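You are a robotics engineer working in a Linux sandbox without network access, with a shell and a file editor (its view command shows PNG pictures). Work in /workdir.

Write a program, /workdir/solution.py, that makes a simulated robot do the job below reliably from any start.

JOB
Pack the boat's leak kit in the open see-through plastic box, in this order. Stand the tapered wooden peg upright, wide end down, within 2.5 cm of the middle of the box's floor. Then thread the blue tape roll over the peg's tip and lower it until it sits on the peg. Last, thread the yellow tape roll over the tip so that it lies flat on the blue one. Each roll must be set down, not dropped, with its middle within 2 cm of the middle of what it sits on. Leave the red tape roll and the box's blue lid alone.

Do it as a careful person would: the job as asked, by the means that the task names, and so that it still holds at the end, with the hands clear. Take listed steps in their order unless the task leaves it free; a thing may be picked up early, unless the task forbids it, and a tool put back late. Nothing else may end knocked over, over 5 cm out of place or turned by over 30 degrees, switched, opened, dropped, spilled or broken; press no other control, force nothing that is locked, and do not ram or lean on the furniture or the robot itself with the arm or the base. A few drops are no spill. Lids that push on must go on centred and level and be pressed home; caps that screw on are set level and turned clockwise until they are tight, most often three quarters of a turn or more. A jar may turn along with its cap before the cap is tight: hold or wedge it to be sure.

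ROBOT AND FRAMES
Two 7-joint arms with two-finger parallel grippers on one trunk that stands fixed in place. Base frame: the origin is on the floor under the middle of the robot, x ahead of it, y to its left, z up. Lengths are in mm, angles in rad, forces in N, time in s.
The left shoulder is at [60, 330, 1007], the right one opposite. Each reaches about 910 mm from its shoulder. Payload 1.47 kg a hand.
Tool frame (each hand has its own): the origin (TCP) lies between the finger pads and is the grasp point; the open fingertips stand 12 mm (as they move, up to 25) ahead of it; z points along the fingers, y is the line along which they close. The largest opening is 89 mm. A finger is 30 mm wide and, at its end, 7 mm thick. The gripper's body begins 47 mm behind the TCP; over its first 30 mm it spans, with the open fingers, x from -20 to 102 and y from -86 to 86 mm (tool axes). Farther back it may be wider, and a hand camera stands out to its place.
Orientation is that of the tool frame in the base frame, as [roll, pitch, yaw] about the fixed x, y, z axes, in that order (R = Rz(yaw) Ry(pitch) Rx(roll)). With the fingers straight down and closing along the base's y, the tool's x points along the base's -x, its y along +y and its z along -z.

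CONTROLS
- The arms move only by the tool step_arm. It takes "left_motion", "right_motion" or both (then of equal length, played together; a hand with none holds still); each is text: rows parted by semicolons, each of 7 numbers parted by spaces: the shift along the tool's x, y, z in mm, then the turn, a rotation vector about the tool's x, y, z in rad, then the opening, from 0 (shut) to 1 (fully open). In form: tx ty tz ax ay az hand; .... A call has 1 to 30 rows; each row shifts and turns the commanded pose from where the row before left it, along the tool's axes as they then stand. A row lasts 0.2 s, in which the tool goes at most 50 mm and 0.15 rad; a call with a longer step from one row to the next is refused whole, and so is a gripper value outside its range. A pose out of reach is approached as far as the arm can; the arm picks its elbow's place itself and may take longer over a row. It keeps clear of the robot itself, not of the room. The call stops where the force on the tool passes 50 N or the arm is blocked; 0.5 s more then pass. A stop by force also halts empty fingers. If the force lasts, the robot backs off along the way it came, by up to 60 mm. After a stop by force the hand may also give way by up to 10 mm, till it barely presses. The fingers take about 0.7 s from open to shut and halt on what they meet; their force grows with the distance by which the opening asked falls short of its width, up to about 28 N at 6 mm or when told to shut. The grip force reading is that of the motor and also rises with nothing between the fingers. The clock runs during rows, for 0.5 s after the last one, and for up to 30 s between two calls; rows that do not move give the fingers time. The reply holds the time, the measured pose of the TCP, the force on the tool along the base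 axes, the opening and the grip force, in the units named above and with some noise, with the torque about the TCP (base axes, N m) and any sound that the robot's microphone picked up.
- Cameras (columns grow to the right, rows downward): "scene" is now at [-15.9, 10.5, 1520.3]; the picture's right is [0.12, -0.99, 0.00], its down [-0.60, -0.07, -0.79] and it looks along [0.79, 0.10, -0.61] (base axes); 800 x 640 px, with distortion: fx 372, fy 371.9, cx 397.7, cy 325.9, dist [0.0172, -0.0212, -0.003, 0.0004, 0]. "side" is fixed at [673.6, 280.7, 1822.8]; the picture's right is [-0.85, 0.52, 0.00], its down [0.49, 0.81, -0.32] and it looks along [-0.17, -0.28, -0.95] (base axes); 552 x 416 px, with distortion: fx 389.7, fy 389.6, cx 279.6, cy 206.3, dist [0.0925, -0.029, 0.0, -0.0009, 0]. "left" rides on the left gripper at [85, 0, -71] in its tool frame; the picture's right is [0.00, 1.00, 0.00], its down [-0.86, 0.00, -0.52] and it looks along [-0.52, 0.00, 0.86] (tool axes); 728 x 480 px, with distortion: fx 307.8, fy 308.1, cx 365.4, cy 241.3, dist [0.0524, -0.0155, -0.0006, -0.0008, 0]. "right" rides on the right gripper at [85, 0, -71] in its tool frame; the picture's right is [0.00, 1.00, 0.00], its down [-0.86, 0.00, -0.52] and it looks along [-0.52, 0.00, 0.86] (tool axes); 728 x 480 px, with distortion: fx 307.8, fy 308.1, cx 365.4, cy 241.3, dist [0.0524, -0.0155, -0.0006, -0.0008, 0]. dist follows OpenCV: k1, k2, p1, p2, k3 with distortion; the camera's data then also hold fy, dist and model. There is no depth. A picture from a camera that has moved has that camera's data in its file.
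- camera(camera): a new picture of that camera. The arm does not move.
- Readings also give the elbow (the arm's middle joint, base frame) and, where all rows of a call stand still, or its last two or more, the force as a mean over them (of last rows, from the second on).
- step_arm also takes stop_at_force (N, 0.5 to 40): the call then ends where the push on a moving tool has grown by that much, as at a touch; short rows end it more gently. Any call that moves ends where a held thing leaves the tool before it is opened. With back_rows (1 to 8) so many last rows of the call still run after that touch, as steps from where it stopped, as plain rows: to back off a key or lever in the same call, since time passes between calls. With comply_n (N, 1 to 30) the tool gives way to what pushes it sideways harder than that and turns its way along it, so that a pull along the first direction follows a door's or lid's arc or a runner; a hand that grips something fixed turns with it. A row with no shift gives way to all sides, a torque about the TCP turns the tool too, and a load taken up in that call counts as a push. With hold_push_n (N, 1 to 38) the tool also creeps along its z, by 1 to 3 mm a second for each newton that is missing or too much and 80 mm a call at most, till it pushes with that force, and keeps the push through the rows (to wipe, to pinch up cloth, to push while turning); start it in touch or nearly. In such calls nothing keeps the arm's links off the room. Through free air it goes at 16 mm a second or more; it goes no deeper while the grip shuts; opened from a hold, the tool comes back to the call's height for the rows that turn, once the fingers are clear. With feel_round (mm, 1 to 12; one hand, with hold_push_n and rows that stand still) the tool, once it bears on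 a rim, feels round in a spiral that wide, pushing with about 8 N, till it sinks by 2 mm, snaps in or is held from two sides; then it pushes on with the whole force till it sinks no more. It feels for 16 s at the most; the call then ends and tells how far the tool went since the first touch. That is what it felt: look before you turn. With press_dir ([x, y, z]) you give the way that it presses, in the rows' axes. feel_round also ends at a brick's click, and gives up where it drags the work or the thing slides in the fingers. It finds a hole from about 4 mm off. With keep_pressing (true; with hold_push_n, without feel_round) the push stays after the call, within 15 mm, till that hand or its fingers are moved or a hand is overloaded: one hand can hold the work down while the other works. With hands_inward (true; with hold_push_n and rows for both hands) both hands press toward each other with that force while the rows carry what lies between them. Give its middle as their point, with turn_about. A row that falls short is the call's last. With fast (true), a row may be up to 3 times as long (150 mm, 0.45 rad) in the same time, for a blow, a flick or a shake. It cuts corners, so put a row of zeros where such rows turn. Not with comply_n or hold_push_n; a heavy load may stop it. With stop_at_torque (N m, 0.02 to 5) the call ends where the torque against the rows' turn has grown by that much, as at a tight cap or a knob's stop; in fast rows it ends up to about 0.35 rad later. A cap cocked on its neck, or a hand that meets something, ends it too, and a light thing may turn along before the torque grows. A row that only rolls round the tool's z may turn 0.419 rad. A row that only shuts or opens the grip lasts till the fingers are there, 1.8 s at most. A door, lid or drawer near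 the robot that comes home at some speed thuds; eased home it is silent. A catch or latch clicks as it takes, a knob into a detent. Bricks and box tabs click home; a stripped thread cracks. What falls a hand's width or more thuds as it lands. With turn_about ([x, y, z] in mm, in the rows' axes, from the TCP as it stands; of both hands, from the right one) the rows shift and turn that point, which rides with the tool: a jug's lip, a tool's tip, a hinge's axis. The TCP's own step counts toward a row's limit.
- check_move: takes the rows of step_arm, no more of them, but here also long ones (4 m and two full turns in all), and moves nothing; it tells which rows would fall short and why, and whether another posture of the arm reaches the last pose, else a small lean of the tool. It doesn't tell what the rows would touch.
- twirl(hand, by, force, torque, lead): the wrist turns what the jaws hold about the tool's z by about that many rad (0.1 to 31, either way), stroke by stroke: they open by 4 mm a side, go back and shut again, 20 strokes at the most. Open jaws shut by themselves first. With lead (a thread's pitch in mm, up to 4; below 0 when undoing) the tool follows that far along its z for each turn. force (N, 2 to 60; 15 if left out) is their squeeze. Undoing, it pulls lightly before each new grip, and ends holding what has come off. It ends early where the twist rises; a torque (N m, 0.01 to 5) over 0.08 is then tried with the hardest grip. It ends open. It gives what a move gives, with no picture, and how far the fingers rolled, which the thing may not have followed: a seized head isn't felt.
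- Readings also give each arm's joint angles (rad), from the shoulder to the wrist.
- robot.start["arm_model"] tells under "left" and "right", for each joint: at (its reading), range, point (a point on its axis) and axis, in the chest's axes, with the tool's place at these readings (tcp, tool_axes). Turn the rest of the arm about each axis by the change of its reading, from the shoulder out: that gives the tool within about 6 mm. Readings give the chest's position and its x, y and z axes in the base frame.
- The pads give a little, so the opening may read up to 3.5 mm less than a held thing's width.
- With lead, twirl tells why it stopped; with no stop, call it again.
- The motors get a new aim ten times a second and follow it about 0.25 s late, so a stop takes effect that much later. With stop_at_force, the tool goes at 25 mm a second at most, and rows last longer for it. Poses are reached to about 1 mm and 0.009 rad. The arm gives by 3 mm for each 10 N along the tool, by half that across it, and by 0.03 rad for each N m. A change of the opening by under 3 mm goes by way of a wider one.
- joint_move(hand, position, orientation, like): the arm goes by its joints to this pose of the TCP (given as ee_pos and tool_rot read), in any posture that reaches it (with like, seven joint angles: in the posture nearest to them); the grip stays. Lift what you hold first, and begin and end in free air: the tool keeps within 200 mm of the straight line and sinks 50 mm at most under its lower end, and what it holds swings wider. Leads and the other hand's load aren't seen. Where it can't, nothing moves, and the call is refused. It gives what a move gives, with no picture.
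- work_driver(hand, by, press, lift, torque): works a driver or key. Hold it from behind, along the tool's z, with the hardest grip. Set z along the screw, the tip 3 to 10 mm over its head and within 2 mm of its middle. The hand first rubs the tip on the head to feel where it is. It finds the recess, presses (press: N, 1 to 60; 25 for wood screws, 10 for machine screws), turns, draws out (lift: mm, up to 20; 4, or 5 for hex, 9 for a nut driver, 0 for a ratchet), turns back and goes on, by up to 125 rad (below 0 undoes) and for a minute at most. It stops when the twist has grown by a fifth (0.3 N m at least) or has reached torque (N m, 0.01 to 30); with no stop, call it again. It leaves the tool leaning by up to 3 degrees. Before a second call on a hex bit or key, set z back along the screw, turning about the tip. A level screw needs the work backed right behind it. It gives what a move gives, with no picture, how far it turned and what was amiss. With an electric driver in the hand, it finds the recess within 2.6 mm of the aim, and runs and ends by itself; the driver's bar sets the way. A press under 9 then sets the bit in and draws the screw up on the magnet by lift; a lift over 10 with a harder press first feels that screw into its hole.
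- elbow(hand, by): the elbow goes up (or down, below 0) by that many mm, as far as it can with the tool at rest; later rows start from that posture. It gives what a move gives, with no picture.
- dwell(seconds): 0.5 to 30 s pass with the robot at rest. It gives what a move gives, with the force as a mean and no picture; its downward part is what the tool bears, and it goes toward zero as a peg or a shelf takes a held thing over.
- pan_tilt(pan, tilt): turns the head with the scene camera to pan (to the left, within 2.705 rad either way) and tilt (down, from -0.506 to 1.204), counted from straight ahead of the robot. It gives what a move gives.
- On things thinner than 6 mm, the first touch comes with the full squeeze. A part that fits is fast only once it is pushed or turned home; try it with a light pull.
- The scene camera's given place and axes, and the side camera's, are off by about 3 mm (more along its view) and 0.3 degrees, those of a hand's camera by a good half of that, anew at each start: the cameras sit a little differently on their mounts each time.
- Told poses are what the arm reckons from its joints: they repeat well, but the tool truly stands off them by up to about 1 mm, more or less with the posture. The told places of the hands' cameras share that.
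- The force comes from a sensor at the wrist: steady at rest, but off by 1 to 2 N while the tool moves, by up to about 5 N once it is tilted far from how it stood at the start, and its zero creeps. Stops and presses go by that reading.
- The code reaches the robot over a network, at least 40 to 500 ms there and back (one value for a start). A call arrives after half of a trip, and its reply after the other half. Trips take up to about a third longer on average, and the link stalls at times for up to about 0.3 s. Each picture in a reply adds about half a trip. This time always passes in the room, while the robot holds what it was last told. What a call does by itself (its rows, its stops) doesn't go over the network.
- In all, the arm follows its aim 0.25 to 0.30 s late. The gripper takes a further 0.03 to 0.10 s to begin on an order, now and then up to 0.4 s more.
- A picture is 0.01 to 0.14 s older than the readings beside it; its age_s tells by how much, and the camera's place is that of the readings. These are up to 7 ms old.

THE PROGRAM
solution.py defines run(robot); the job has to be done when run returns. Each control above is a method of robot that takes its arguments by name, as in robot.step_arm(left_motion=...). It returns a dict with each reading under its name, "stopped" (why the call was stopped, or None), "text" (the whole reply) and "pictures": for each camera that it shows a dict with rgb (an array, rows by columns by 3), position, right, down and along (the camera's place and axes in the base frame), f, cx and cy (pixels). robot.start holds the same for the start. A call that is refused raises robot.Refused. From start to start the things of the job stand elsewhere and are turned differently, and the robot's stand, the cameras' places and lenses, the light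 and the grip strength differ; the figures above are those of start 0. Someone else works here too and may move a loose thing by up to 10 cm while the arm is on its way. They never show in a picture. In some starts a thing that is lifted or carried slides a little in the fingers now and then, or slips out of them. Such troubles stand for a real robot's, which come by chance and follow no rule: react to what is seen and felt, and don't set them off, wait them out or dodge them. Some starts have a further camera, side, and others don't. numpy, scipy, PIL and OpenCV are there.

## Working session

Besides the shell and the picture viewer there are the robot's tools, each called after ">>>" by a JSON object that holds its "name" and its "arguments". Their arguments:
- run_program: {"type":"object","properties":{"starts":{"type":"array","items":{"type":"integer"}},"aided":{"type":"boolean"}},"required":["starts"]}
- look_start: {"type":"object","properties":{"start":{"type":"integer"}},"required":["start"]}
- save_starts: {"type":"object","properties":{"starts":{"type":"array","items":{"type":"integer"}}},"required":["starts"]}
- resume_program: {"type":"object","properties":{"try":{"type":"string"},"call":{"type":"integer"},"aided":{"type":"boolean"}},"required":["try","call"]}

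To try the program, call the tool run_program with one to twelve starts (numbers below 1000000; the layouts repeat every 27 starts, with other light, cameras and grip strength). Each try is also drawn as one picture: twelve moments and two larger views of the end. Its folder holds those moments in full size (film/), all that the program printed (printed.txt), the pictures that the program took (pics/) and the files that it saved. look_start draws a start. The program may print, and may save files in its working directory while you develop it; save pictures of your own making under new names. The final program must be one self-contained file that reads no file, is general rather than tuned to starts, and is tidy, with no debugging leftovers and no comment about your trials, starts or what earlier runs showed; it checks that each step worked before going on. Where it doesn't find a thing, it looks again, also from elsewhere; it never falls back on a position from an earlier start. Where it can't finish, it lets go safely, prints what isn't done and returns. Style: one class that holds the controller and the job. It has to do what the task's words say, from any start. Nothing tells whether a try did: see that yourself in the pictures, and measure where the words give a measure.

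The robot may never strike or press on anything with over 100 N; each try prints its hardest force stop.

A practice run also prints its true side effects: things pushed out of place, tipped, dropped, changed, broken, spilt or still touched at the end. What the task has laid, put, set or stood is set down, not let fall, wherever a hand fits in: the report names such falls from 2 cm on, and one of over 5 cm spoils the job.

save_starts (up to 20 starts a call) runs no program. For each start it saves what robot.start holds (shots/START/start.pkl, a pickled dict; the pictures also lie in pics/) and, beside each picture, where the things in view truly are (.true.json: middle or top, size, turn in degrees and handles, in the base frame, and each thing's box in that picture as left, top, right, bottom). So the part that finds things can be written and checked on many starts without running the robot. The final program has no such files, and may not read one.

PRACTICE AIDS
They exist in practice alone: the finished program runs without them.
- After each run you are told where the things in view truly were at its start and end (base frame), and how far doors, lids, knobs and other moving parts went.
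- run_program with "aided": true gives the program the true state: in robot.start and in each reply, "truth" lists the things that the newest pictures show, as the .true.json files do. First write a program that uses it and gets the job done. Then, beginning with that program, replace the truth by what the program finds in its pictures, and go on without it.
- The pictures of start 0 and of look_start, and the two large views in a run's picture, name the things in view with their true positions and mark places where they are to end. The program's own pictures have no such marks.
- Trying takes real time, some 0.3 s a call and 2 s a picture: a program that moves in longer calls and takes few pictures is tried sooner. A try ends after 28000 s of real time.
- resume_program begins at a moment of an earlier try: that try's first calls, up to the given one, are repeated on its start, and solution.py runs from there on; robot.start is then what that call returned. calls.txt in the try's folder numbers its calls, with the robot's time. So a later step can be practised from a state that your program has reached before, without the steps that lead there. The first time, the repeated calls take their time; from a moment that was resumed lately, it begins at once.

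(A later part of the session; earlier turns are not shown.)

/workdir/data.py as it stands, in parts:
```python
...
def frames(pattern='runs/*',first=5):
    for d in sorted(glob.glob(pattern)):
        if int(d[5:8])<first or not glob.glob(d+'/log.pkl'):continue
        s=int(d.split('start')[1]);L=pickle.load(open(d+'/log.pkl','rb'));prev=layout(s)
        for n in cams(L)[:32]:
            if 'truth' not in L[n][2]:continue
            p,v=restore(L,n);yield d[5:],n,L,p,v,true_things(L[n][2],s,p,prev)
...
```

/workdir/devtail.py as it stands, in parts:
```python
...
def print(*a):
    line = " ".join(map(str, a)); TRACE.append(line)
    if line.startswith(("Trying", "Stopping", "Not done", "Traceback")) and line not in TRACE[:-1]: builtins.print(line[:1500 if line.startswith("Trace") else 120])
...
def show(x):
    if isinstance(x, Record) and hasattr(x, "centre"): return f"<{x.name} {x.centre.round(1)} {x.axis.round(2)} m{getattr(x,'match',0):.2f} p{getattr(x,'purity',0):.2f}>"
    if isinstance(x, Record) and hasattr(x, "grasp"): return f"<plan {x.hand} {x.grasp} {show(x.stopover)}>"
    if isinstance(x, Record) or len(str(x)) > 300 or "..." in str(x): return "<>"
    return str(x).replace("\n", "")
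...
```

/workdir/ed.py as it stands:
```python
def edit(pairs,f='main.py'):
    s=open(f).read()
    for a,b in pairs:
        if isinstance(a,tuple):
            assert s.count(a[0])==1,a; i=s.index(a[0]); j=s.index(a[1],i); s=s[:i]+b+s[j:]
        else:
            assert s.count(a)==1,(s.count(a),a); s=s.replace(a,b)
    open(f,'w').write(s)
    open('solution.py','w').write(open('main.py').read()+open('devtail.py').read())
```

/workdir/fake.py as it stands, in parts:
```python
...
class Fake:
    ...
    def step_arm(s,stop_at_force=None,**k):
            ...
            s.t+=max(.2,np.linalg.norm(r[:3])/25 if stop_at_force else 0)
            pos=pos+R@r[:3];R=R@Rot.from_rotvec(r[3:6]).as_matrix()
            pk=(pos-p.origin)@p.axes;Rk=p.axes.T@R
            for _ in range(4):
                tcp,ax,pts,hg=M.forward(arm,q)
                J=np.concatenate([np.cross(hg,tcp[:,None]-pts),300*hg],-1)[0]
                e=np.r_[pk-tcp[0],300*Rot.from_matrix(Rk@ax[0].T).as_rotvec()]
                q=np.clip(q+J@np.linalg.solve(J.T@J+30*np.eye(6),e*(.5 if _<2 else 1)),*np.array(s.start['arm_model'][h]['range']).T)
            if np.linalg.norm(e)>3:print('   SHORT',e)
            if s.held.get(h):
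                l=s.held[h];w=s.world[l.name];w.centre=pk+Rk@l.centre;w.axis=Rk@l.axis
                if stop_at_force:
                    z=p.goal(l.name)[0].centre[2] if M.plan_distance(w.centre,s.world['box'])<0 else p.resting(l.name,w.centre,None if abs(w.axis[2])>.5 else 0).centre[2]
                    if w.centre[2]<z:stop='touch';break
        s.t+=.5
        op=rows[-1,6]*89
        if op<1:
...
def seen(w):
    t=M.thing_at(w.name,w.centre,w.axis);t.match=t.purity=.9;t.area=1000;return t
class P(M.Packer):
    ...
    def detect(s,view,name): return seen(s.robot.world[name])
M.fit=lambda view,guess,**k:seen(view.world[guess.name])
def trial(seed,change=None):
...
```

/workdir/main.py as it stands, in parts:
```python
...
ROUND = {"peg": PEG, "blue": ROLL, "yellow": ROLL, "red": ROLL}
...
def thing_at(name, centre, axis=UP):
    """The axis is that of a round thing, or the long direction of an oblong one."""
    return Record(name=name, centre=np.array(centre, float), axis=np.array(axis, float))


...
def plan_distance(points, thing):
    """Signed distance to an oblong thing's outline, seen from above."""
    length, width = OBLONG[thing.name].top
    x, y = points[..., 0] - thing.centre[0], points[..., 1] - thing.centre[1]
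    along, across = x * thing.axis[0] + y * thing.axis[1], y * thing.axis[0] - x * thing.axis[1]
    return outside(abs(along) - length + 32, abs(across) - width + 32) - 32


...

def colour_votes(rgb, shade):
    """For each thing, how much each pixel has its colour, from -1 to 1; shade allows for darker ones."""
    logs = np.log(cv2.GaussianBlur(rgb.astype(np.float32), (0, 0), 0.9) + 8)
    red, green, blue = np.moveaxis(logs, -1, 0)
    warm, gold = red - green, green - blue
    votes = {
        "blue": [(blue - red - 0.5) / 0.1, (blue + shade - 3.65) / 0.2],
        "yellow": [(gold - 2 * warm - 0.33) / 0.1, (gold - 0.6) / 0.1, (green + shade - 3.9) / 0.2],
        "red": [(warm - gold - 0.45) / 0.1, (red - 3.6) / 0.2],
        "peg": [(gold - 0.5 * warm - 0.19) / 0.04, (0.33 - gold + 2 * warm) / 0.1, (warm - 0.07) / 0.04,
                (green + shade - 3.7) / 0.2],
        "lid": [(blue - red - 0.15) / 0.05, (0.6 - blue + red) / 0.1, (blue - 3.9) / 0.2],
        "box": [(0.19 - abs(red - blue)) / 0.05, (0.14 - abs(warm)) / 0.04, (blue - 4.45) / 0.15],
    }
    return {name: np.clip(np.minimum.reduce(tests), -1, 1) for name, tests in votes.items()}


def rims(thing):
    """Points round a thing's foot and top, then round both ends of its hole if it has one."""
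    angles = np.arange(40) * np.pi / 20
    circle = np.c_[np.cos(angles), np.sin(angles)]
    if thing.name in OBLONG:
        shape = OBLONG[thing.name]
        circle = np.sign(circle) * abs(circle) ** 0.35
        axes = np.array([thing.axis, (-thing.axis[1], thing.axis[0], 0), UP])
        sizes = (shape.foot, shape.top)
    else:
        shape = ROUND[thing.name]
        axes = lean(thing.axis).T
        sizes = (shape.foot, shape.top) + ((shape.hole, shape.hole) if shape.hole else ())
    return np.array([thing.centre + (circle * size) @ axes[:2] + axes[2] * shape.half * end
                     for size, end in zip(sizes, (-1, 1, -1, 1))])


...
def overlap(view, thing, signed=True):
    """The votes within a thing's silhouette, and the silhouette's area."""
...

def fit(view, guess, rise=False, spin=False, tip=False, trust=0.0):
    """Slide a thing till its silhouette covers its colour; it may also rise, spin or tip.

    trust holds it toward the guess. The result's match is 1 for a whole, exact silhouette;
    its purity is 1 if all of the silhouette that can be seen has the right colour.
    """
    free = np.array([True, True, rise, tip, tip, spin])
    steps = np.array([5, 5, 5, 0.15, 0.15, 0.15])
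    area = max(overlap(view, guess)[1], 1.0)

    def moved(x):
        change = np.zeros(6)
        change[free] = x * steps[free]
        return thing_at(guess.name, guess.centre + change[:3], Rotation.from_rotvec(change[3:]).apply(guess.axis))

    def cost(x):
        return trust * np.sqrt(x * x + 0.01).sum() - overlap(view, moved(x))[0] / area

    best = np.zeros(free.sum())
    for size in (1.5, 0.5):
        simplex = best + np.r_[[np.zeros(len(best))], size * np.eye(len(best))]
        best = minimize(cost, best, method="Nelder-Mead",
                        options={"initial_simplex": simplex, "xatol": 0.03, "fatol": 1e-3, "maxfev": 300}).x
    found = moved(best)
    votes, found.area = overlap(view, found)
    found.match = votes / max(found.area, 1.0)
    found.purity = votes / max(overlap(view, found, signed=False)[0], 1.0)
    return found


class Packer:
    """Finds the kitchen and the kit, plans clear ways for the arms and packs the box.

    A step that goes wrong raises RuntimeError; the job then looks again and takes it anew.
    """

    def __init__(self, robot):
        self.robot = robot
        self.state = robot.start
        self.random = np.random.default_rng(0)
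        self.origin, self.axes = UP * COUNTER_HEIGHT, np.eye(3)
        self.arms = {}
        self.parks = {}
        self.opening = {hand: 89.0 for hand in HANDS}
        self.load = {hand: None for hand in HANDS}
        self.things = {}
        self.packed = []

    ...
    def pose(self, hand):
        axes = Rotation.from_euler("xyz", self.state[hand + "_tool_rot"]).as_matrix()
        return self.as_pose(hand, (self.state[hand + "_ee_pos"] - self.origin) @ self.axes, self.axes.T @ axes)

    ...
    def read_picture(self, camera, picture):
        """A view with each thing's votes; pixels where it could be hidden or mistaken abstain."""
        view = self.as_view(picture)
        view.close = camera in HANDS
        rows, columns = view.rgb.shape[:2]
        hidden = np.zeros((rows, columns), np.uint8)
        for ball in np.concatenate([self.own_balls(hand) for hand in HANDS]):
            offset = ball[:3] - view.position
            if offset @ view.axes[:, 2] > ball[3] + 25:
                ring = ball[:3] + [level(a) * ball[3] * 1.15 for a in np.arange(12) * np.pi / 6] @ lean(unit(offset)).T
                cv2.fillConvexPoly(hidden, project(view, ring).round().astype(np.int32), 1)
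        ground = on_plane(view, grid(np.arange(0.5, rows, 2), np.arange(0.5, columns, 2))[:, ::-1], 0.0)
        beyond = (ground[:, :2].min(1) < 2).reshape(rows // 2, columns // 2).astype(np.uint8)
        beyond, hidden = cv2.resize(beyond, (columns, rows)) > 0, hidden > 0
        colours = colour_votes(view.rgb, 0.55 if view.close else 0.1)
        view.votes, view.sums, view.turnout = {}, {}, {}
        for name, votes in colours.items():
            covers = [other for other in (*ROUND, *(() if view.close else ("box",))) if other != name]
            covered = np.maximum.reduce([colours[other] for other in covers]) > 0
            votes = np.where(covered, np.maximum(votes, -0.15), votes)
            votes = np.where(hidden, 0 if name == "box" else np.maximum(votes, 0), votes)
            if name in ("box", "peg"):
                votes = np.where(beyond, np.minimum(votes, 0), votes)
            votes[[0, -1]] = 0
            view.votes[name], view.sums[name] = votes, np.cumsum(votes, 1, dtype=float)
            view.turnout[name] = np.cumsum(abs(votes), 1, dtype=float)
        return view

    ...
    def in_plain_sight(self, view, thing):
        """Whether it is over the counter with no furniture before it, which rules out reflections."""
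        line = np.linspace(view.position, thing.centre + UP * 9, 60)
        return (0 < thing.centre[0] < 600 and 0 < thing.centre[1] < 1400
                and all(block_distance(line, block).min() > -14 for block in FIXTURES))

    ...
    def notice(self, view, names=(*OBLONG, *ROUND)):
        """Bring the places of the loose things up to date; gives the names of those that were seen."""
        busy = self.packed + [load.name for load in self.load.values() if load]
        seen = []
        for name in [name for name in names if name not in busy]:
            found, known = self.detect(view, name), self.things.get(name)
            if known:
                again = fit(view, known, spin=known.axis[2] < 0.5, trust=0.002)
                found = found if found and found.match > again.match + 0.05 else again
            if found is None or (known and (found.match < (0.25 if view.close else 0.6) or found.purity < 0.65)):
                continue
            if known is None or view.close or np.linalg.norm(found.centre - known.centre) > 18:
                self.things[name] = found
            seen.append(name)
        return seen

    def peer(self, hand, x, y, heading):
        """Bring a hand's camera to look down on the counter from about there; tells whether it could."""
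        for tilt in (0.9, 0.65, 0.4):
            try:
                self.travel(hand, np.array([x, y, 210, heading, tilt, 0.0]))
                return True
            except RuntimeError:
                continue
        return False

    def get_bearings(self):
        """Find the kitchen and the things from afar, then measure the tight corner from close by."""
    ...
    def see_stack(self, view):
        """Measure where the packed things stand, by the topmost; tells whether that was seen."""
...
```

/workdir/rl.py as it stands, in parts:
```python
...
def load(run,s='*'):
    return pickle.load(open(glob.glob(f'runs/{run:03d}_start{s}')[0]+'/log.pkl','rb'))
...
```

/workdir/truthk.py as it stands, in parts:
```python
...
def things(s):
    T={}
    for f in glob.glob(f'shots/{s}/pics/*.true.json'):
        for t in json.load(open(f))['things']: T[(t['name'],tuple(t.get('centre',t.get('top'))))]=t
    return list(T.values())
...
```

```bash
cd /workdir && python - <<'EOF'
from ed import edit
edit([
(('def colour_votes(','def rims('),'''def white_balance(rgb):
    """Gains that make the light, nearly colourless parts of a picture grey."""
    pixels = cv2.blur(rgb, (5, 5))[::4, ::4].reshape(-1, 3).astype(float)
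    pixels = pixels[(pixels.min(1) > 70) & (pixels.max(1) < 245)]
    tints, cast = np.log(pixels / pixels[:, 1:2]), np.zeros(3)
    for width in (0.15, 0.1, 0.06):
        pale = abs(tints - cast).max(1) < width
        if pale.sum() > 100:
            cast = np.median(tints[pale], 0)
    return np.exp(-cast)


def colour_votes(rgb):
    """For each thing, how much each pixel has its colour, from -1 to 1."""
    logs = np.log(cv2.GaussianBlur(rgb.astype(np.float32), (0, 0), 0.9) + 25)
    red, green, blue = np.moveaxis(logs, -1, 0)
    warm, gold = red - green, green - blue
    votes = {
        "blue": [(blue - red - 0.36) / 0.08],
        "yellow": [(gold - 0.5) / 0.08, (0.35 - warm) / 0.08],
        "red": [(warm - gold - 0.33) / 0.08],
        "peg": [(gold - 0.185) / 0.035, (gold - 0.5 * warm - 0.08) / 0.03, (0.48 - gold) / 0.06,
                np.maximum(warm - 0.09, green - 5.3) / 0.03],
        "lid": [(blue - red - 0.12) / 0.05, (0.48 - blue + red) / 0.08, (blue - 4.2) / 0.15],
        "box": [(0.15 - abs(red - blue)) / 0.04, (0.1 - abs(warm)) / 0.03, (blue - 4.6) / 0.12],
    }
    return {name: np.clip(np.minimum.reduce(tests), -1, 1) for name, tests in votes.items()}


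'''),
("colour_votes(view.rgb, 0.55 if view.close else 0.1)","colour_votes(view.rgb * self.gains[camera])"),
('''        self.random = ''','''        self.gains = {camera: white_balance(shot["rgb"]) for camera, shot in robot.start["pictures"].items()}
        self.random = '''),
('''            covers = [other for other in (*ROUND, *(() if view.close else ("box",))) if other != name]
            covered = np.maximum.reduce([colours[other] for other in covers]) > 0
            votes = np.where(covered, np.maximum(votes, -0.15), votes)
''','''            covered = np.maximum.reduce([colours[other] for other in (*ROUND, "box") if other != name])
            votes = np.where(cv2.dilate(covered, np.ones((5, 5))) > 0, np.maximum(votes, -0.15), votes)
'''),
('''def fit(view, guess,''','''def rate(view, thing):
    """A copy with how well the view bears it out.

    match is 1 for a whole, exact silhouette, shown is the share of that which can be seen,
    and purity is 1 if all of that share has the right colour.
    """
    thing = thing_at(thing.name, thing.centre, thing.axis)
    votes, thing.area = overlap(view, thing)
    cast = overlap(view, thing, signed=False)[0]
    thing.match, thing.shown = np.array([votes, cast]) / max(thing.area, 1.0)
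    thing.purity = votes / max(cast, 1.0)
    return thing


def fit(view, guess,'''),
('''    trust holds it toward the guess. The result's match is 1 for a whole, exact silhouette;
    its purity is 1 if all of the silhouette that can be seen has the right colour.
''','''    trust holds it toward the guess.
'''),
(('''    found = moved(best)''','''class Packer'''),'''    return rate(view, moved(best))


'''),
(('''        for name in [name for name in names if name not in busy]:''','''    def peer('''),
'''        for name in [name for name in names if name not in busy]:
            found = self.detect(view, name)
            if name in self.things:
                found = self.recognise(view, rate(view, self.things[name]), found)
            if found:
                self.things[name] = found
                seen.append(name)
        return seen

    def recognise(self, view, known, found):
        """Where a known thing is now, or None if this view can't tell."""
        again = fit(view, known, spin=known.axis[2] < 0.5, trust=0.002)
        if found is None or found.match < again.match + 0.05:
            found = again
        if found.purity < 0.65 or found.match < (0.28 if view.close else 0.55):
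            return None
        moved = np.linalg.norm(found.centre - known.centre)
        if moved < 18:
            return found if view.close else known
        gone = self.in_plain_sight(view, known) and known.shown > 0.25 and known.purity < found.purity - 0.15
        return found if gone or (found.match > 0.65 and moved < 130) else None

'''),
])
edit([("M.fit=lambda","M.rate=lambda view,t:M.Record(**vars(M.thing_at(t.name,t.centre,t.axis)),match=0,shown=1,purity=0)\nP.in_plain_sight=lambda *a:True\nM.fit=lambda"),("if np.linalg.norm(e)>3:","if np.linalg.norm(e)>20:")],'fake.py')
EOF
cat > t_log.py <<'EOF'
from data import *
import sys
for d,n,L,p,v,T in frames(sys.argv[1] if len(sys.argv)>1 else 'runs/*',7):
    before=dict(p.things);seen=p.notice(v);out=''
    for k in seen:
        t=p.things[k]
        if k in T:
            e=np.linalg.norm(t.centre[:2]-T[k].centre[:2])
            if e>(5 if v.close else 13) or (k in M.ROUND and t.axis[2]<.9):out+=f' {k} err {e:.0f} m{t.match:.2f} p{t.purity:.2f} z{t.axis[2]:.0f};'
        else:out+=f' {k} not in truth {show(t)};'
    for k in T:
        if k not in seen and k in before and k not in p.packed and k!='lid':
            r=M.rate(v,T[k])
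            if r.shown>.6:out+=f' {k} unseen s{r.shown:.2f} p{r.purity:.2f};'
    if p.packed and v.close and any(p.load.values()):
        if M.plan_distance(p.pose(L[n][1]['camera'])[:3],T['box'])<30 if 'box' in T else 0:
            ok=p.see_stack(v);out+=f' stack {ok} {(p.things[p.packed[-1]].centre-T[p.packed[-1]].centre).round(1)}'
    if out:print(d,n,L[n][1]['camera'],out)
EOF
OMP_NUM_THREADS=1 python t_log.py
```

```text
007_start7 36 right  stack True [ 0.5 -1.  -0. ]
007_start7 38 right  stack True [-0.1 -1.5 -0. ]
007_start7 55 right  stack True [ 1.1 -0.9 -2.8]
007_start7 57 right  stack False [ 1.2 -0.9 -2.8]
008_start0 6 right  peg err 6 m1.00 p1.00 z1; blue err 10 m0.98 p0.99 z1; yellow err 14 m0.73 p0.89 z1;
008_start0 8 right  blue err 6 m1.00 p1.00 z1; yellow err 6 m0.69 p1.00 z1;
008_start0 10 right  blue err 5 m0.99 p1.00 z1;
008_start0 12 right  blue err 5 m1.00 p1.00 z1;
008_start0 32 right  lid err 5 m0.46 p0.99 z0; yellow err 5 m1.00 p1.00 z1;
008_start0 35 right  yellow err 5 m1.00 p1.00 z1;
008_start0 40 right  stack True [ 3.  -0.9  0. ]
008_start0 42 right  stack True [-0.2 -0.8  0. ]
008_start0 73 right  red err 5 m1.00 p1.00 z1;
008_start0 78 right  stack True [ 1.5 -0.5  0.4]
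008_start0 80 right  stack False [ 1.2 -0.5  0.4]
008_start10 55 right  stack True [-2.2 -1.4 -0. ]
008_start10 57 right  stack True [-2.4  0.6 -0. ]
008_start10 93 left  stack True [ 0.2 -3.3 -1.5]
008_start10 95 left  stack False [-0.3 -3.2 -1.5]
008_start15 9 left  lid err 44 m0.43 p0.99 z0;
008_start15 32 left  lid not in truth <lid [134.4 780.5   5. ] [0.01 1.   0.  ] m0.42>; yellow err 13 m0.60 p0.93 z1; red err 5 m0.81 p0.91 z1;
008_start15 60 scene  box err 843 m0.91 p0.99 z0;
008_start15 62 left  stack True [ 1.2 -4.4 -0. ]
008_start15 64 left  stack True [ 1.  -1.7 -0. ]
008_start15 83 left  stack True [ 0.3 -2.5 -3.9]
008_start15 85 left  stack False [-0.  -2.4 -3.9]
008_start18 4 scene  peg err 72 m0.73 p0.92 z-0;
008_start18 6 right  peg err 44 m0.94 p0.98 z-0; blue err 6 m0.98 p0.99 z1; yellow err 6 m0.99 p1.00 z1;
008_start21 5 scene  box not in truth <box [ 89.  101.5  34. ] [-0.01 -1.    0.  ] m0.71>;
008_start21 7 right  peg err 94 m0.40 p0.81 z-0; blue err 6 m1.00 p1.00 z1; yellow err 9 m1.00 p1.00 z1;
008_start8 4 scene  box not in truth <box [ 67.2 188.1  34. ] [-0.22  0.98  0.  ] m0.96>; lid not in truth <lid [134.4 785.    5. ] [0.01 1.   0.  ] m0.91>; red not in truth <red [ 63.  604.4   9. ] [0. 0. 1.] m0.73>;
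008_start8 6 right  peg err 5 m1.00 p1.00 z1; blue err 6 m0.79 p0.89 z1;
008_start8 8 right  peg err 15 m1.00 p1.00 z1; yellow err 5 m1.00 p1.00 z1;
008_start8 10 right  yellow err 6 m1.00 p1.00 z1; red err 7 m0.62 p1.00 z1;
008_start8 12 right  blue err 7 m0.99 p1.00 z1;
008_start8 15 right  box err 16 m0.31 p0.85 z0;
008_start8 18 scene  lid not in truth <lid [134.3 784.5   5. ] [0.02 1.   0.  ] m0.89>;
008_start8 32 right  lid err 6 m0.29 p1.00 z0;
008_start8 42 right  stack True [-1.1  0.5  0. ]
008_start8 43 right  stack True [-1.1  0.9  0. ]
008_start8 63 right  stack True [-0.8  1.2  0. ]
008_start8 65 right  stack False [-1.4  1.3  0. ]
008_start8 82 right  stack True [-0.2  1.6  0.1]
008_start8 84 right  stack False [-0.2  1.5  0.1]
```

```bash
cd /workdir && wc -l main.py && sed -n 1,420p main.py
```

```text
1091 main.py
"""Pack the leak kit: stand the peg in the box, then thread the blue and the yellow roll over it.

All geometry is in the counter frame, which is found in the first pictures: its origin is the
counter top's front right corner, x runs toward the wall, y to the left, z up (mm).
A pose is [x, y, z, heading, tilt, roll]: with all angles zero the fingers point down and the hand
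camera is on the +x side; tilt swings the fingers forward, which brings that camera above them.
"""
from types import SimpleNamespace as Record

import cv2
import numpy as np
from scipy.ndimage import map_coordinates
from scipy.optimize import minimize
from scipy.spatial.transform import Rotation

HANDS = ("left", "right")
ORDER = ("peg", "blue", "yellow")
STEPS = {"peg": "stand the peg in the middle of the box",
         "blue": "seat the blue roll on the peg",
         "yellow": "lay the yellow roll on the blue one"}
UP = np.array([0.0, 0.0, 1.0])

# The shape of the kitchen unit, as blocks (lower and upper corner).
COUNTER_HEIGHT = 910.0
COUNTER = np.array([(-2, 0, -910), (620, 2600, 0)], np.float32)
FIXTURES = np.array([
    [(-24, 380, -500), (20, 1800, -58)],      # drawer handles
    [(18, -600, -910), (650, -1, 580)],       # tall cabinet
    [(-24, -440, -500), (20, -165, 138)],     # its handles
    [(175, 149, 0), (530, 429, 470)],         # air fryer
    [(167, 173, 150), (176, 193, 280)],       # its keys
    [(153, 171, 63), (176, 195, 87)],         # its dial
    [(115, 312, 50), (137, 334, 154)],        # its lower handle
    [(115, 312, 131), (176, 334, 154)],
    [(115, 312, 234), (176, 334, 338)],       # its upper handle
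    [(290, 700, 0), (600, 2600, 260)],        # bread bin and what stands beside it
    [(280, 685, 0), (600, 1130, 7)],          # its mat
    [(590, 0, 0), (900, 2600, 1200)],         # back wall
    [(-2000, -900, -910), (650, -620, 1200)],  # side wall
], np.float32)
# Its edges between light and dark: two ends and the direction of the light side.
EDGES = np.array([
    [(19, 228, -780), (19, 228, -110), (0, 1, 0)],
    [(33, 873, -760), (33, 873, -110), (0, -1, 0)],
    [(20, -3.5, -780), (20, -3.5, -110), (0, -1, 0)],
    [(21, -4, 30), (21, -4, 140), (0, -1, 0)],
    [(17, -595, -780), (17, -595, -250), (0, 1, 0)],
    [(17, 1195, -780), (17, 1195, -110), (0, 1, 0)],
    [(14.5, 260, -828), (14.5, 790, -828), (0, 0, 1)],
    [(14.5, -570, -828), (14.5, -30, -828), (0, 0, 1)],
    [(-1.7, 250, -31), (-1.7, 520, -31), (0, 0, -1)],
    [(-1.7, 550, -31), (-1.7, 820, -31), (0, 0, -1)],
    [(178, 427, 250), (178, 427, 370), (0, 1, 0)],
])
CORNER_EDGES = np.array([
    [(19, 227.5, -260), (19, 227.5, -110), (0, 1, 0)],
    [(21, -4, 30), (21, -4, 130), (0, -1, 0)],
    [(0, 0, -25), (0, 0, -3), (0, -1, 0)],
    [(0, 220, -31), (0, 380, -31), (0, 0, -1)],
])

# Round things: half height, radii at the foot and the top, hole, where along the axis the pads
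# take them, the width there, and the opening with which the fingers pass them.
PEG = Record(half=37.5, foot=19.3, top=9.3, hole=0.0, grip=16.0, width=30.0, opening=52.0)
ROLL = Record(half=9.0, foot=27.0, top=27.0, hole=15.5, grip=0.0, width=53.0, opening=70.0)
ROUND = {"peg": PEG, "blue": ROLL, "yellow": ROLL, "red": ROLL}
# Oblong things: half height, half length and half width at the foot and at the top.
OBLONG = {"box": Record(half=34.0, foot=(85.0, 57.0), top=(94.0, 64.5)),
          "lid": Record(half=5.0, foot=(98.0, 67.0), top=(98.0, 67.0))}
BOX_FLOOR = 4.0
SEAT = 38.0                                       # height on the peg at which it fills a roll's hole
TAPER = np.arctan2(PEG.foot - PEG.top, 2 * PEG.half)

TILTS = np.radians(np.arange(-45.0, 81.0, 5.0))   # of the hand against the held thing's axis
BEST_TILT = np.radians(45.0)                      # the camera then looks down that axis
HOVER = 70.0                                      # back along the fingers before a grasp
LIFT = 20.0
LEAST_GAP = 3.0
WANTED_GAP = 25.0
TOUCH = 3.5                                       # N
NO_WAY = 1000.0                                   # cost of what can't be done


# ---------------------------------------------------------------- geometry

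def unit(v):
    return v / np.linalg.norm(v, axis=-1, keepdims=True)


def wrap(angle):
    return (angle + np.pi) % (2 * np.pi) - np.pi


def level(angle):
    return np.array([np.cos(angle), np.sin(angle), 0.0])


def grid(*axes):
    return np.stack(np.meshgrid(*axes, indexing="ij"), -1).reshape(-1, len(axes)).astype(float)


def turn(angles):
    """Tool axes for [heading, tilt, roll]."""
    angles = np.asarray(angles, float)
    euler = angles.reshape(-1, 3)[:, ::-1] * (1, -1, 1) + (np.pi, 0, 0)
    return Rotation.from_euler("xyz", euler).as_matrix().reshape(angles.shape[:-1] + (3, 3))


def lean(axis):
    """The shortest turn that takes the vertical to this axis."""
    hinge = np.array([-axis[1], axis[0], 0.0])
    size = np.linalg.norm(hinge)
    return Rotation.from_rotvec(hinge * np.arctan2(size, axis[2]) / max(size, 1e-9)).as_matrix()


def shifted(pose, by):
    by = np.asarray(by, float)
    return pose + np.concatenate([by, np.zeros_like(by)], -1)


def thing_at(name, centre, axis=UP):
    """The axis is that of a round thing, or the long direction of an oblong one."""
    return Record(name=name, centre=np.array(centre, float), axis=np.array(axis, float))


def fingertip(opening):
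    """How far the fingertips stand ahead of the TCP; they ride on links 55 mm long."""
    return np.sqrt(55.0 ** 2 - (opening / 2 - 9) ** 2) - 30.0


def hand_balls(opening):
    """Balls [x, y, z, radius] in the tool frame: those of the fingers, and of the rest of the hand."""
    half, tip = opening / 2, fingertip(opening)
    fingers = [(x, side * (half + 4 + back / 8), tip - back, 5)
               for side in (-1, 1) for x in (-11, 0, 11) for back in (4, 12, 21, 30)]
    swing = np.arcsin((half - 9) / 55) + 0.35
    knuckle = (35 + 48 * np.sin(swing), 48 * np.cos(swing) - 91)
    rest = [(92, 0, -82, 21), (70, 0, -101, 9), (52, 0, -111, 10), (0, -45, -165, 14),
            (-43, 0, -92, 20), (-43, 0, -113, 20), (0, 0, -70, 26)]
    rest += [(0, 0, z, 43) for z in (-160, -190, -220, -252)]
    for side in (-1, 1):
        rest += [(x, side * (half + out), tip - back, 11) for x in (-8, 8) for out, back in ((11, 44), (25, 60))]
        rest += [(0, side * knuckle[0], knuckle[1], 11), (0, side * (knuckle[0] - 15), knuckle[1] - 13, 12),
                 (0, side * 28, -70, 28), (0, side * 20, -100, 35), (0, side * 13, -130, 39)]
    return np.array(fingers), np.array(rest)


def thing_balls(thing):
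    shape = ROUND[thing.name]
    angles = np.arange(10) * np.pi / 5
    if shape.hole:
        balls = [(*level(a) * (shape.foot - 8), shape.half + 1) for a in angles]
    else:
        balls = [(*level(a) * (shape.foot - 6) + UP * (6 - shape.half), 7) for a in angles]
        balls += [(0, 0, h, 15 - h * TAPER) for h in (-18, 0, 16, 29)]
    balls = np.array(balls)
    return np.c_[thing.centre + balls[:, :3] @ lean(thing.axis).T, balls[:, 3]]


def outside(*gaps):
    """Signed distance to a solid, from the signed distances to its bounds along right-angled axes."""
    return np.sqrt(sum(np.maximum(g, 0) ** 2 for g in gaps)) + np.minimum(np.maximum.reduce(gaps), 0)


def block_distance(points, block):
    middle, half = block.mean(0), (block[1] - block[0]) / 2
    return outside(*(abs(points[..., k] - middle[k]) - half[k] for k in range(3)))


def plan_distance(points, thing):
    """Signed distance to an oblong thing's outline, seen from above."""
    length, width = OBLONG[thing.name].top
    x, y = points[..., 0] - thing.centre[0], points[..., 1] - thing.centre[1]
    along, across = x * thing.axis[0] + y * thing.axis[1], y * thing.axis[0] - x * thing.axis[1]
    return outside(abs(along) - length + 32, abs(across) - width + 32) - 32


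def thing_distance(points, thing):
    if thing.name in OBLONG:
        flat = plan_distance(points, thing)
        flat = abs(flat + 3) - 3 if thing.name == "box" else flat
        return outside(flat, points[..., 2] - 2 * OBLONG[thing.name].half)
    shape = ROUND[thing.name]
    offset = points - thing.centre
    height = offset @ thing.axis
    radius = np.sqrt(np.maximum(np.einsum("...k,...k", offset, offset) - height ** 2, 0))
    return outside(radius - np.interp(height, (-shape.half, shape.half), (shape.foot, shape.top)),
                   abs(height) - shape.half)


def tightness(gap):
    return (np.maximum(WANTED_GAP - gap, 0) / 10) ** 2


# ---------------------------------------------------------------- the arms

def forward(arm, joints):
    """TCP, tool axes, joint points and joint axes for rows of joint angles."""
    axes, shift = np.tile(np.eye(3), (len(joints), 1, 1)), np.zeros((len(joints), 3))
    points, hinges = [], []
    for point, hinge, skew, angle in zip(arm.points, arm.hinges, arm.skews, (joints - arm.at).T):
        points.append(axes @ point + shift)
        hinges.append(axes @ hinge)
        angle = angle[:, None, None]
        axes = axes @ (np.eye(3) + np.sin(angle) * skew + (1 - np.cos(angle)) * (skew @ skew))
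        shift = points[-1] - axes @ point
    return axes @ arm.tcp + shift, axes @ arm.axes, np.stack(points, 1), np.stack(hinges, 1)


def follow(arm, joints, paths):
    """Play paths of poses with the least joint motion, as the arm does.

    Gives balls round the links, and a cost for awkward or unreachable postures, for each pose.
    """
    def miss(place, aim):
        spin = aim @ axes.transpose(0, 2, 1)
        spin = (spin - spin.transpose(0, 2, 1))[:, (2, 0, 1), (1, 2, 0)] / 2
        return np.c_[place - tcp, 300 * spin]

    joints = np.tile(joints, (len(paths), 1))
    tcp, axes, points, hinges = forward(arm, joints)
    chains, costs = [], []
    for places, aims in zip(paths[..., :3].swapaxes(0, 1), turn(paths[..., 3:]).swapaxes(0, 1)):
        rates = np.concatenate([np.cross(hinges, tcp[:, None] - points), 300 * hinges], -1)
        damped = rates.transpose(0, 2, 1) @ rates + 30 * np.eye(6)
        step = (rates @ np.linalg.solve(damped, miss(places, aims)[..., None]))[..., 0]
        step /= np.maximum(1, abs(step).max(1, keepdims=True) / 0.4)
        joints = np.clip(joints + step, *arm.limits.T)
        tcp, axes, points, hinges = forward(arm, joints)
        short = np.linalg.norm(miss(places, aims), axis=1)
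        slack = np.minimum(joints - arm.limits[:, 0], arm.limits[:, 1] - joints)
        sunk = np.maximum(points[:, 0, 2] + 60 - points[:, 3, 2], 0)
        costs.append(np.where(short > 6, NO_WAY + short, 0) + (sunk / 120) ** 2
                     + ((np.maximum(0.3 - slack, 0) / 0.15) ** 2).sum(1))
        chains.append(np.stack([points[:, 0], points[:, 3], points[:, 4] - 300 * arm.sense * hinges[:, 4],
                                points[:, 4], tcp - 215 * axes[..., 2]], 1))
    shoulder, elbow, forearm, wrist, neck = np.stack(chains, 1).transpose(2, 0, 1, 3)
    balls = [((shoulder + elbow) / 2, 100), (elbow, 100), ((wrist + neck) / 2, 50)]
    balls += [(wrist + (forearm - wrist) * k, 56 + 12 * k) for k in (0, 0.15, 0.3, 0.5, 0.7, 0.9)]
    return np.stack([np.insert(at, 3, radius, -1) for at, radius in balls], -2), np.stack(costs, 1)


def carried(balls, poses):
    """Balls of the tool frame, at each of the poses."""
    at = poses[..., None, :3] + balls[:, :3] @ turn(poses[..., 3:]).swapaxes(-1, -2)
    return np.concatenate([at, np.broadcast_to(balls[:, 3:], at.shape[:-1] + (1,))], -1)


def spread(corners, count):
    """That many poses along each leg of paths given by their corners."""
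    share = np.arange(1, count + 1)[:, None] / count
    legs = corners[:, :-1, None] + np.diff(corners, axis=1)[:, :, None] * share
    return legs.reshape(len(corners), -1, 6)


# ---------------------------------------------------------------- pictures

def project(view, points):
    local = (points - view.position) @ view.axes
    depth = np.maximum(local[..., 2], 1.0)
    x, y = local[..., 0] / depth, local[..., 1] / depth
    k1, k2, p1, p2, k3 = view.dist
    r2 = np.minimum(x * x + y * y, 2.5)
    gain, cross = 1 + r2 * (k1 + r2 * (k2 + r2 * k3)), np.clip(2 * (p1 * y + p2 * x), -0.1, 0.1)
    return np.stack([x * (gain + cross) + p2 * r2, y * (gain + cross) + p1 * r2], -1) * view.focal + view.middle


def sight_lines(view, pixels):
    flat = (np.asarray(pixels, float).reshape(-1, 1, 2) - view.middle) / view.focal
    flat = cv2.undistortPoints(flat, np.eye(3), view.dist)[:, 0]
    return np.insert(flat, 2, 1, 1) @ view.axes.T


def on_plane(view, pixels, height):
    rays = sight_lines(view, pixels)
    return view.position + rays * (height - view.position[2]) / np.minimum(rays[:, 2:], -1e-3)


def sample(image, pixels):
    return map_coordinates(image, (pixels[..., 1], pixels[..., 0]), order=1, mode="nearest")


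def edge_contrast(views, edges, stands, reach):
    """How well the edges show, for each guess of the present frame's x, y and turn in the true one."""
    points = np.concatenate([np.linspace(a, b, 8) for a, b, _ in edges])
    axes = Rotation.from_euler("z", stands[:, 2:]).as_matrix()
    at, light = (points - np.insert(stands[:, None, :2], 2, 0, -1)) @ axes, np.repeat(edges[:, 2], 8, 0) @ axes
    total = 0
    for view in views:
        image = cv2.GaussianBlur(view.rgb[..., 2].astype(np.float32), (0, 0), reach / 1.5)
        pixels = project(view, at)
        across = reach * unit(project(view, at + light) - pixels + 1e-9)
        bright, dark = sample(image, pixels + across), sample(image, pixels - across)
        shown = ((pixels > 0) & (pixels < image.shape[::-1])).all(-1)
        total += (shown * np.clip((bright - dark) / np.percentile(image, 90), -0.2, 0.6)).mean(1)
    return total / len(views)


def white_balance(rgb):
    """Gains that make the light, nearly colourless parts of a picture grey."""
    pixels = cv2.blur(rgb, (5, 5))[::4, ::4].reshape(-1, 3).astype(float)
    pixels = pixels[(pixels.min(1) > 70) & (pixels.max(1) < 245)]
    tints, cast = np.log(pixels / pixels[:, 1:2]), np.zeros(3)
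    for width in (0.15, 0.1, 0.06):
        pale = abs(tints - cast).max(1) < width
        if pale.sum() > 100:
            cast = np.median(tints[pale], 0)
    return np.exp(-cast)


def colour_votes(rgb):
    """For each thing, how much each pixel has its colour, from -1 to 1."""
    logs = np.log(cv2.GaussianBlur(rgb.astype(np.float32), (0, 0), 0.9) + 25)
    red, green, blue = np.moveaxis(logs, -1, 0)
    warm, gold = red - green, green - blue
    votes = {
        "blue": [(blue - red - 0.36) / 0.08],
        "yellow": [(gold - 0.5) / 0.08, (0.35 - warm) / 0.08],
        "red": [(warm - gold - 0.33) / 0.08],
        "peg": [(gold - 0.185) / 0.035, (gold - 0.5 * warm - 0.08) / 0.03, (0.48 - gold) / 0.06,
                np.maximum(warm - 0.09, green - 5.3) / 0.03],
        "lid": [(blue - red - 0.12) / 0.05, (0.48 - blue + red) / 0.08, (blue - 4.2) / 0.15],
        "box": [(0.15 - abs(red - blue)) / 0.04, (0.1 - abs(warm)) / 0.03, (blue - 4.6) / 0.12],
    }
    return {name: np.clip(np.minimum.reduce(tests), -1, 1) for name, tests in votes.items()}


def rims(thing):
    """Points round a thing's foot and top, then round both ends of its hole if it has one."""
    angles = np.arange(40) * np.pi / 20
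    circle = np.c_[np.cos(angles), np.sin(angles)]
    if thing.name in OBLONG:
        shape = OBLONG[thing.name]
        circle = np.sign(circle) * abs(circle) ** 0.35
        axes = np.array([thing.axis, (-thing.axis[1], thing.axis[0], 0), UP])
        sizes = (shape.foot, shape.top)
    else:
        shape = ROUND[thing.name]
        axes = lean(thing.axis).T
        sizes = (shape.foot, shape.top) + ((shape.hole, shape.hole) if shape.hole else ())
    return np.array([thing.centre + (circle * size) @ axes[:2] + axes[2] * shape.half * end
                     for size, end in zip(sizes, (-1, 1, -1, 1))])


def enclosed(sums, polygon):
    """The sum of the votes in a convex polygon, from their running sums along the rows, and its area."""
    polygon = polygon.reshape(-1, 2)
    top = polygon[:, 1].argmin()
    x, y = np.concatenate([polygon[top:], polygon[:top + 1]]).T
    bottom = max(y.argmax(), 1)
    height = y[bottom] - y[0]
    rows = y[0] + height * (np.arange(64) + 0.5) / 64
    ends = np.sort([np.interp(rows, y[side], x[side]) for side in (np.s_[:bottom + 1], np.s_[:bottom - 1:-1])], 0)
    before, through = map_coordinates(sums, ([rows, rows], ends - 0.5), order=1, mode="nearest")
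    return np.array([np.mean(through - before), np.mean(ends[1] - ends[0])]) * height


def overlap(view, thing, signed=True):
    """The votes within a thing's silhouette, and the silhouette's area."""
    rings = np.clip(project(view, rims(thing)), -3000, 3000).astype(np.float32)
    sums = (view.sums if signed else view.turnout)[thing.name]
    total = enclosed(sums, cv2.convexHull(rings[:2].reshape(-1, 2)))
    if len(rings) > 2:
        total -= enclosed(sums, rings[3 if (view.position - thing.centre) @ thing.axis > 0 else 2])
    return total


def rate(view, thing):
    """A copy with how well the view bears it out.

    match is 1 for a whole, exact silhouette, shown is the share of that which can be seen,
    and purity is 1 if all of that share has the right colour.
    """
    thing = thing_at(thing.name, thing.centre, thing.axis)
    votes, thing.area = overlap(view, thing)
    cast = overlap(view, thing, signed=False)[0]
    thing.match, thing.shown = np.array([votes, cast]) / max(thing.area, 1.0)
    thing.purity = votes / max(cast, 1.0)
    return thing


def fit(view, guess, rise=False, spin=False, tip=False, trust=0.0):
    """Slide a thing till its silhouette covers its colour; it may also rise, spin or tip.

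    trust holds it toward the guess.
    """
    free = np.array([True, True, rise, tip, tip, spin])
    steps = np.array([5, 5, 5, 0.15, 0.15, 0.15])
    area = max(overlap(view, guess)[1], 1.0)

    def moved(x):
        change = np.zeros(6)
        change[free] = x * steps[free]
        return thing_at(guess.name, guess.centre + change[:3], Rotation.from_rotvec(change[3:]).apply(guess.axis))

    def cost(x):
        return trust * np.sqrt(x * x + 0.01).sum() - overlap(view, moved(x))[0] / area

    best = np.zeros(free.sum())
    for size in (1.5, 0.5):
        simplex = best + np.r_[[np.zeros(len(best))], size * np.eye(len(best))]
        best = minimize(cost, best, method="Nelder-Mead",
                        options={"initial_simplex": simplex, "xatol": 0.03, "fatol": 1e-3, "maxfev": 300}).x
    return rate(view, moved(best))


class Packer:
    """Finds the kitchen and the kit, plans clear ways for the arms and packs the box.

    A step that goes wrong raises RuntimeError; the job then looks again and takes it anew.
    """

    def __init__(self, robot):
        self.robot = robot
        self.state = robot.start
        self.gains = {camera: white_balance(shot["rgb"]) for camera, shot in robot.start["pictures"].items()}
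        self.random = np.random.default_rng(0)
        self.origin, self.axes = UP * COUNTER_HEIGHT, np.eye(3)
        self.arms = {}
        self.parks = {}
```

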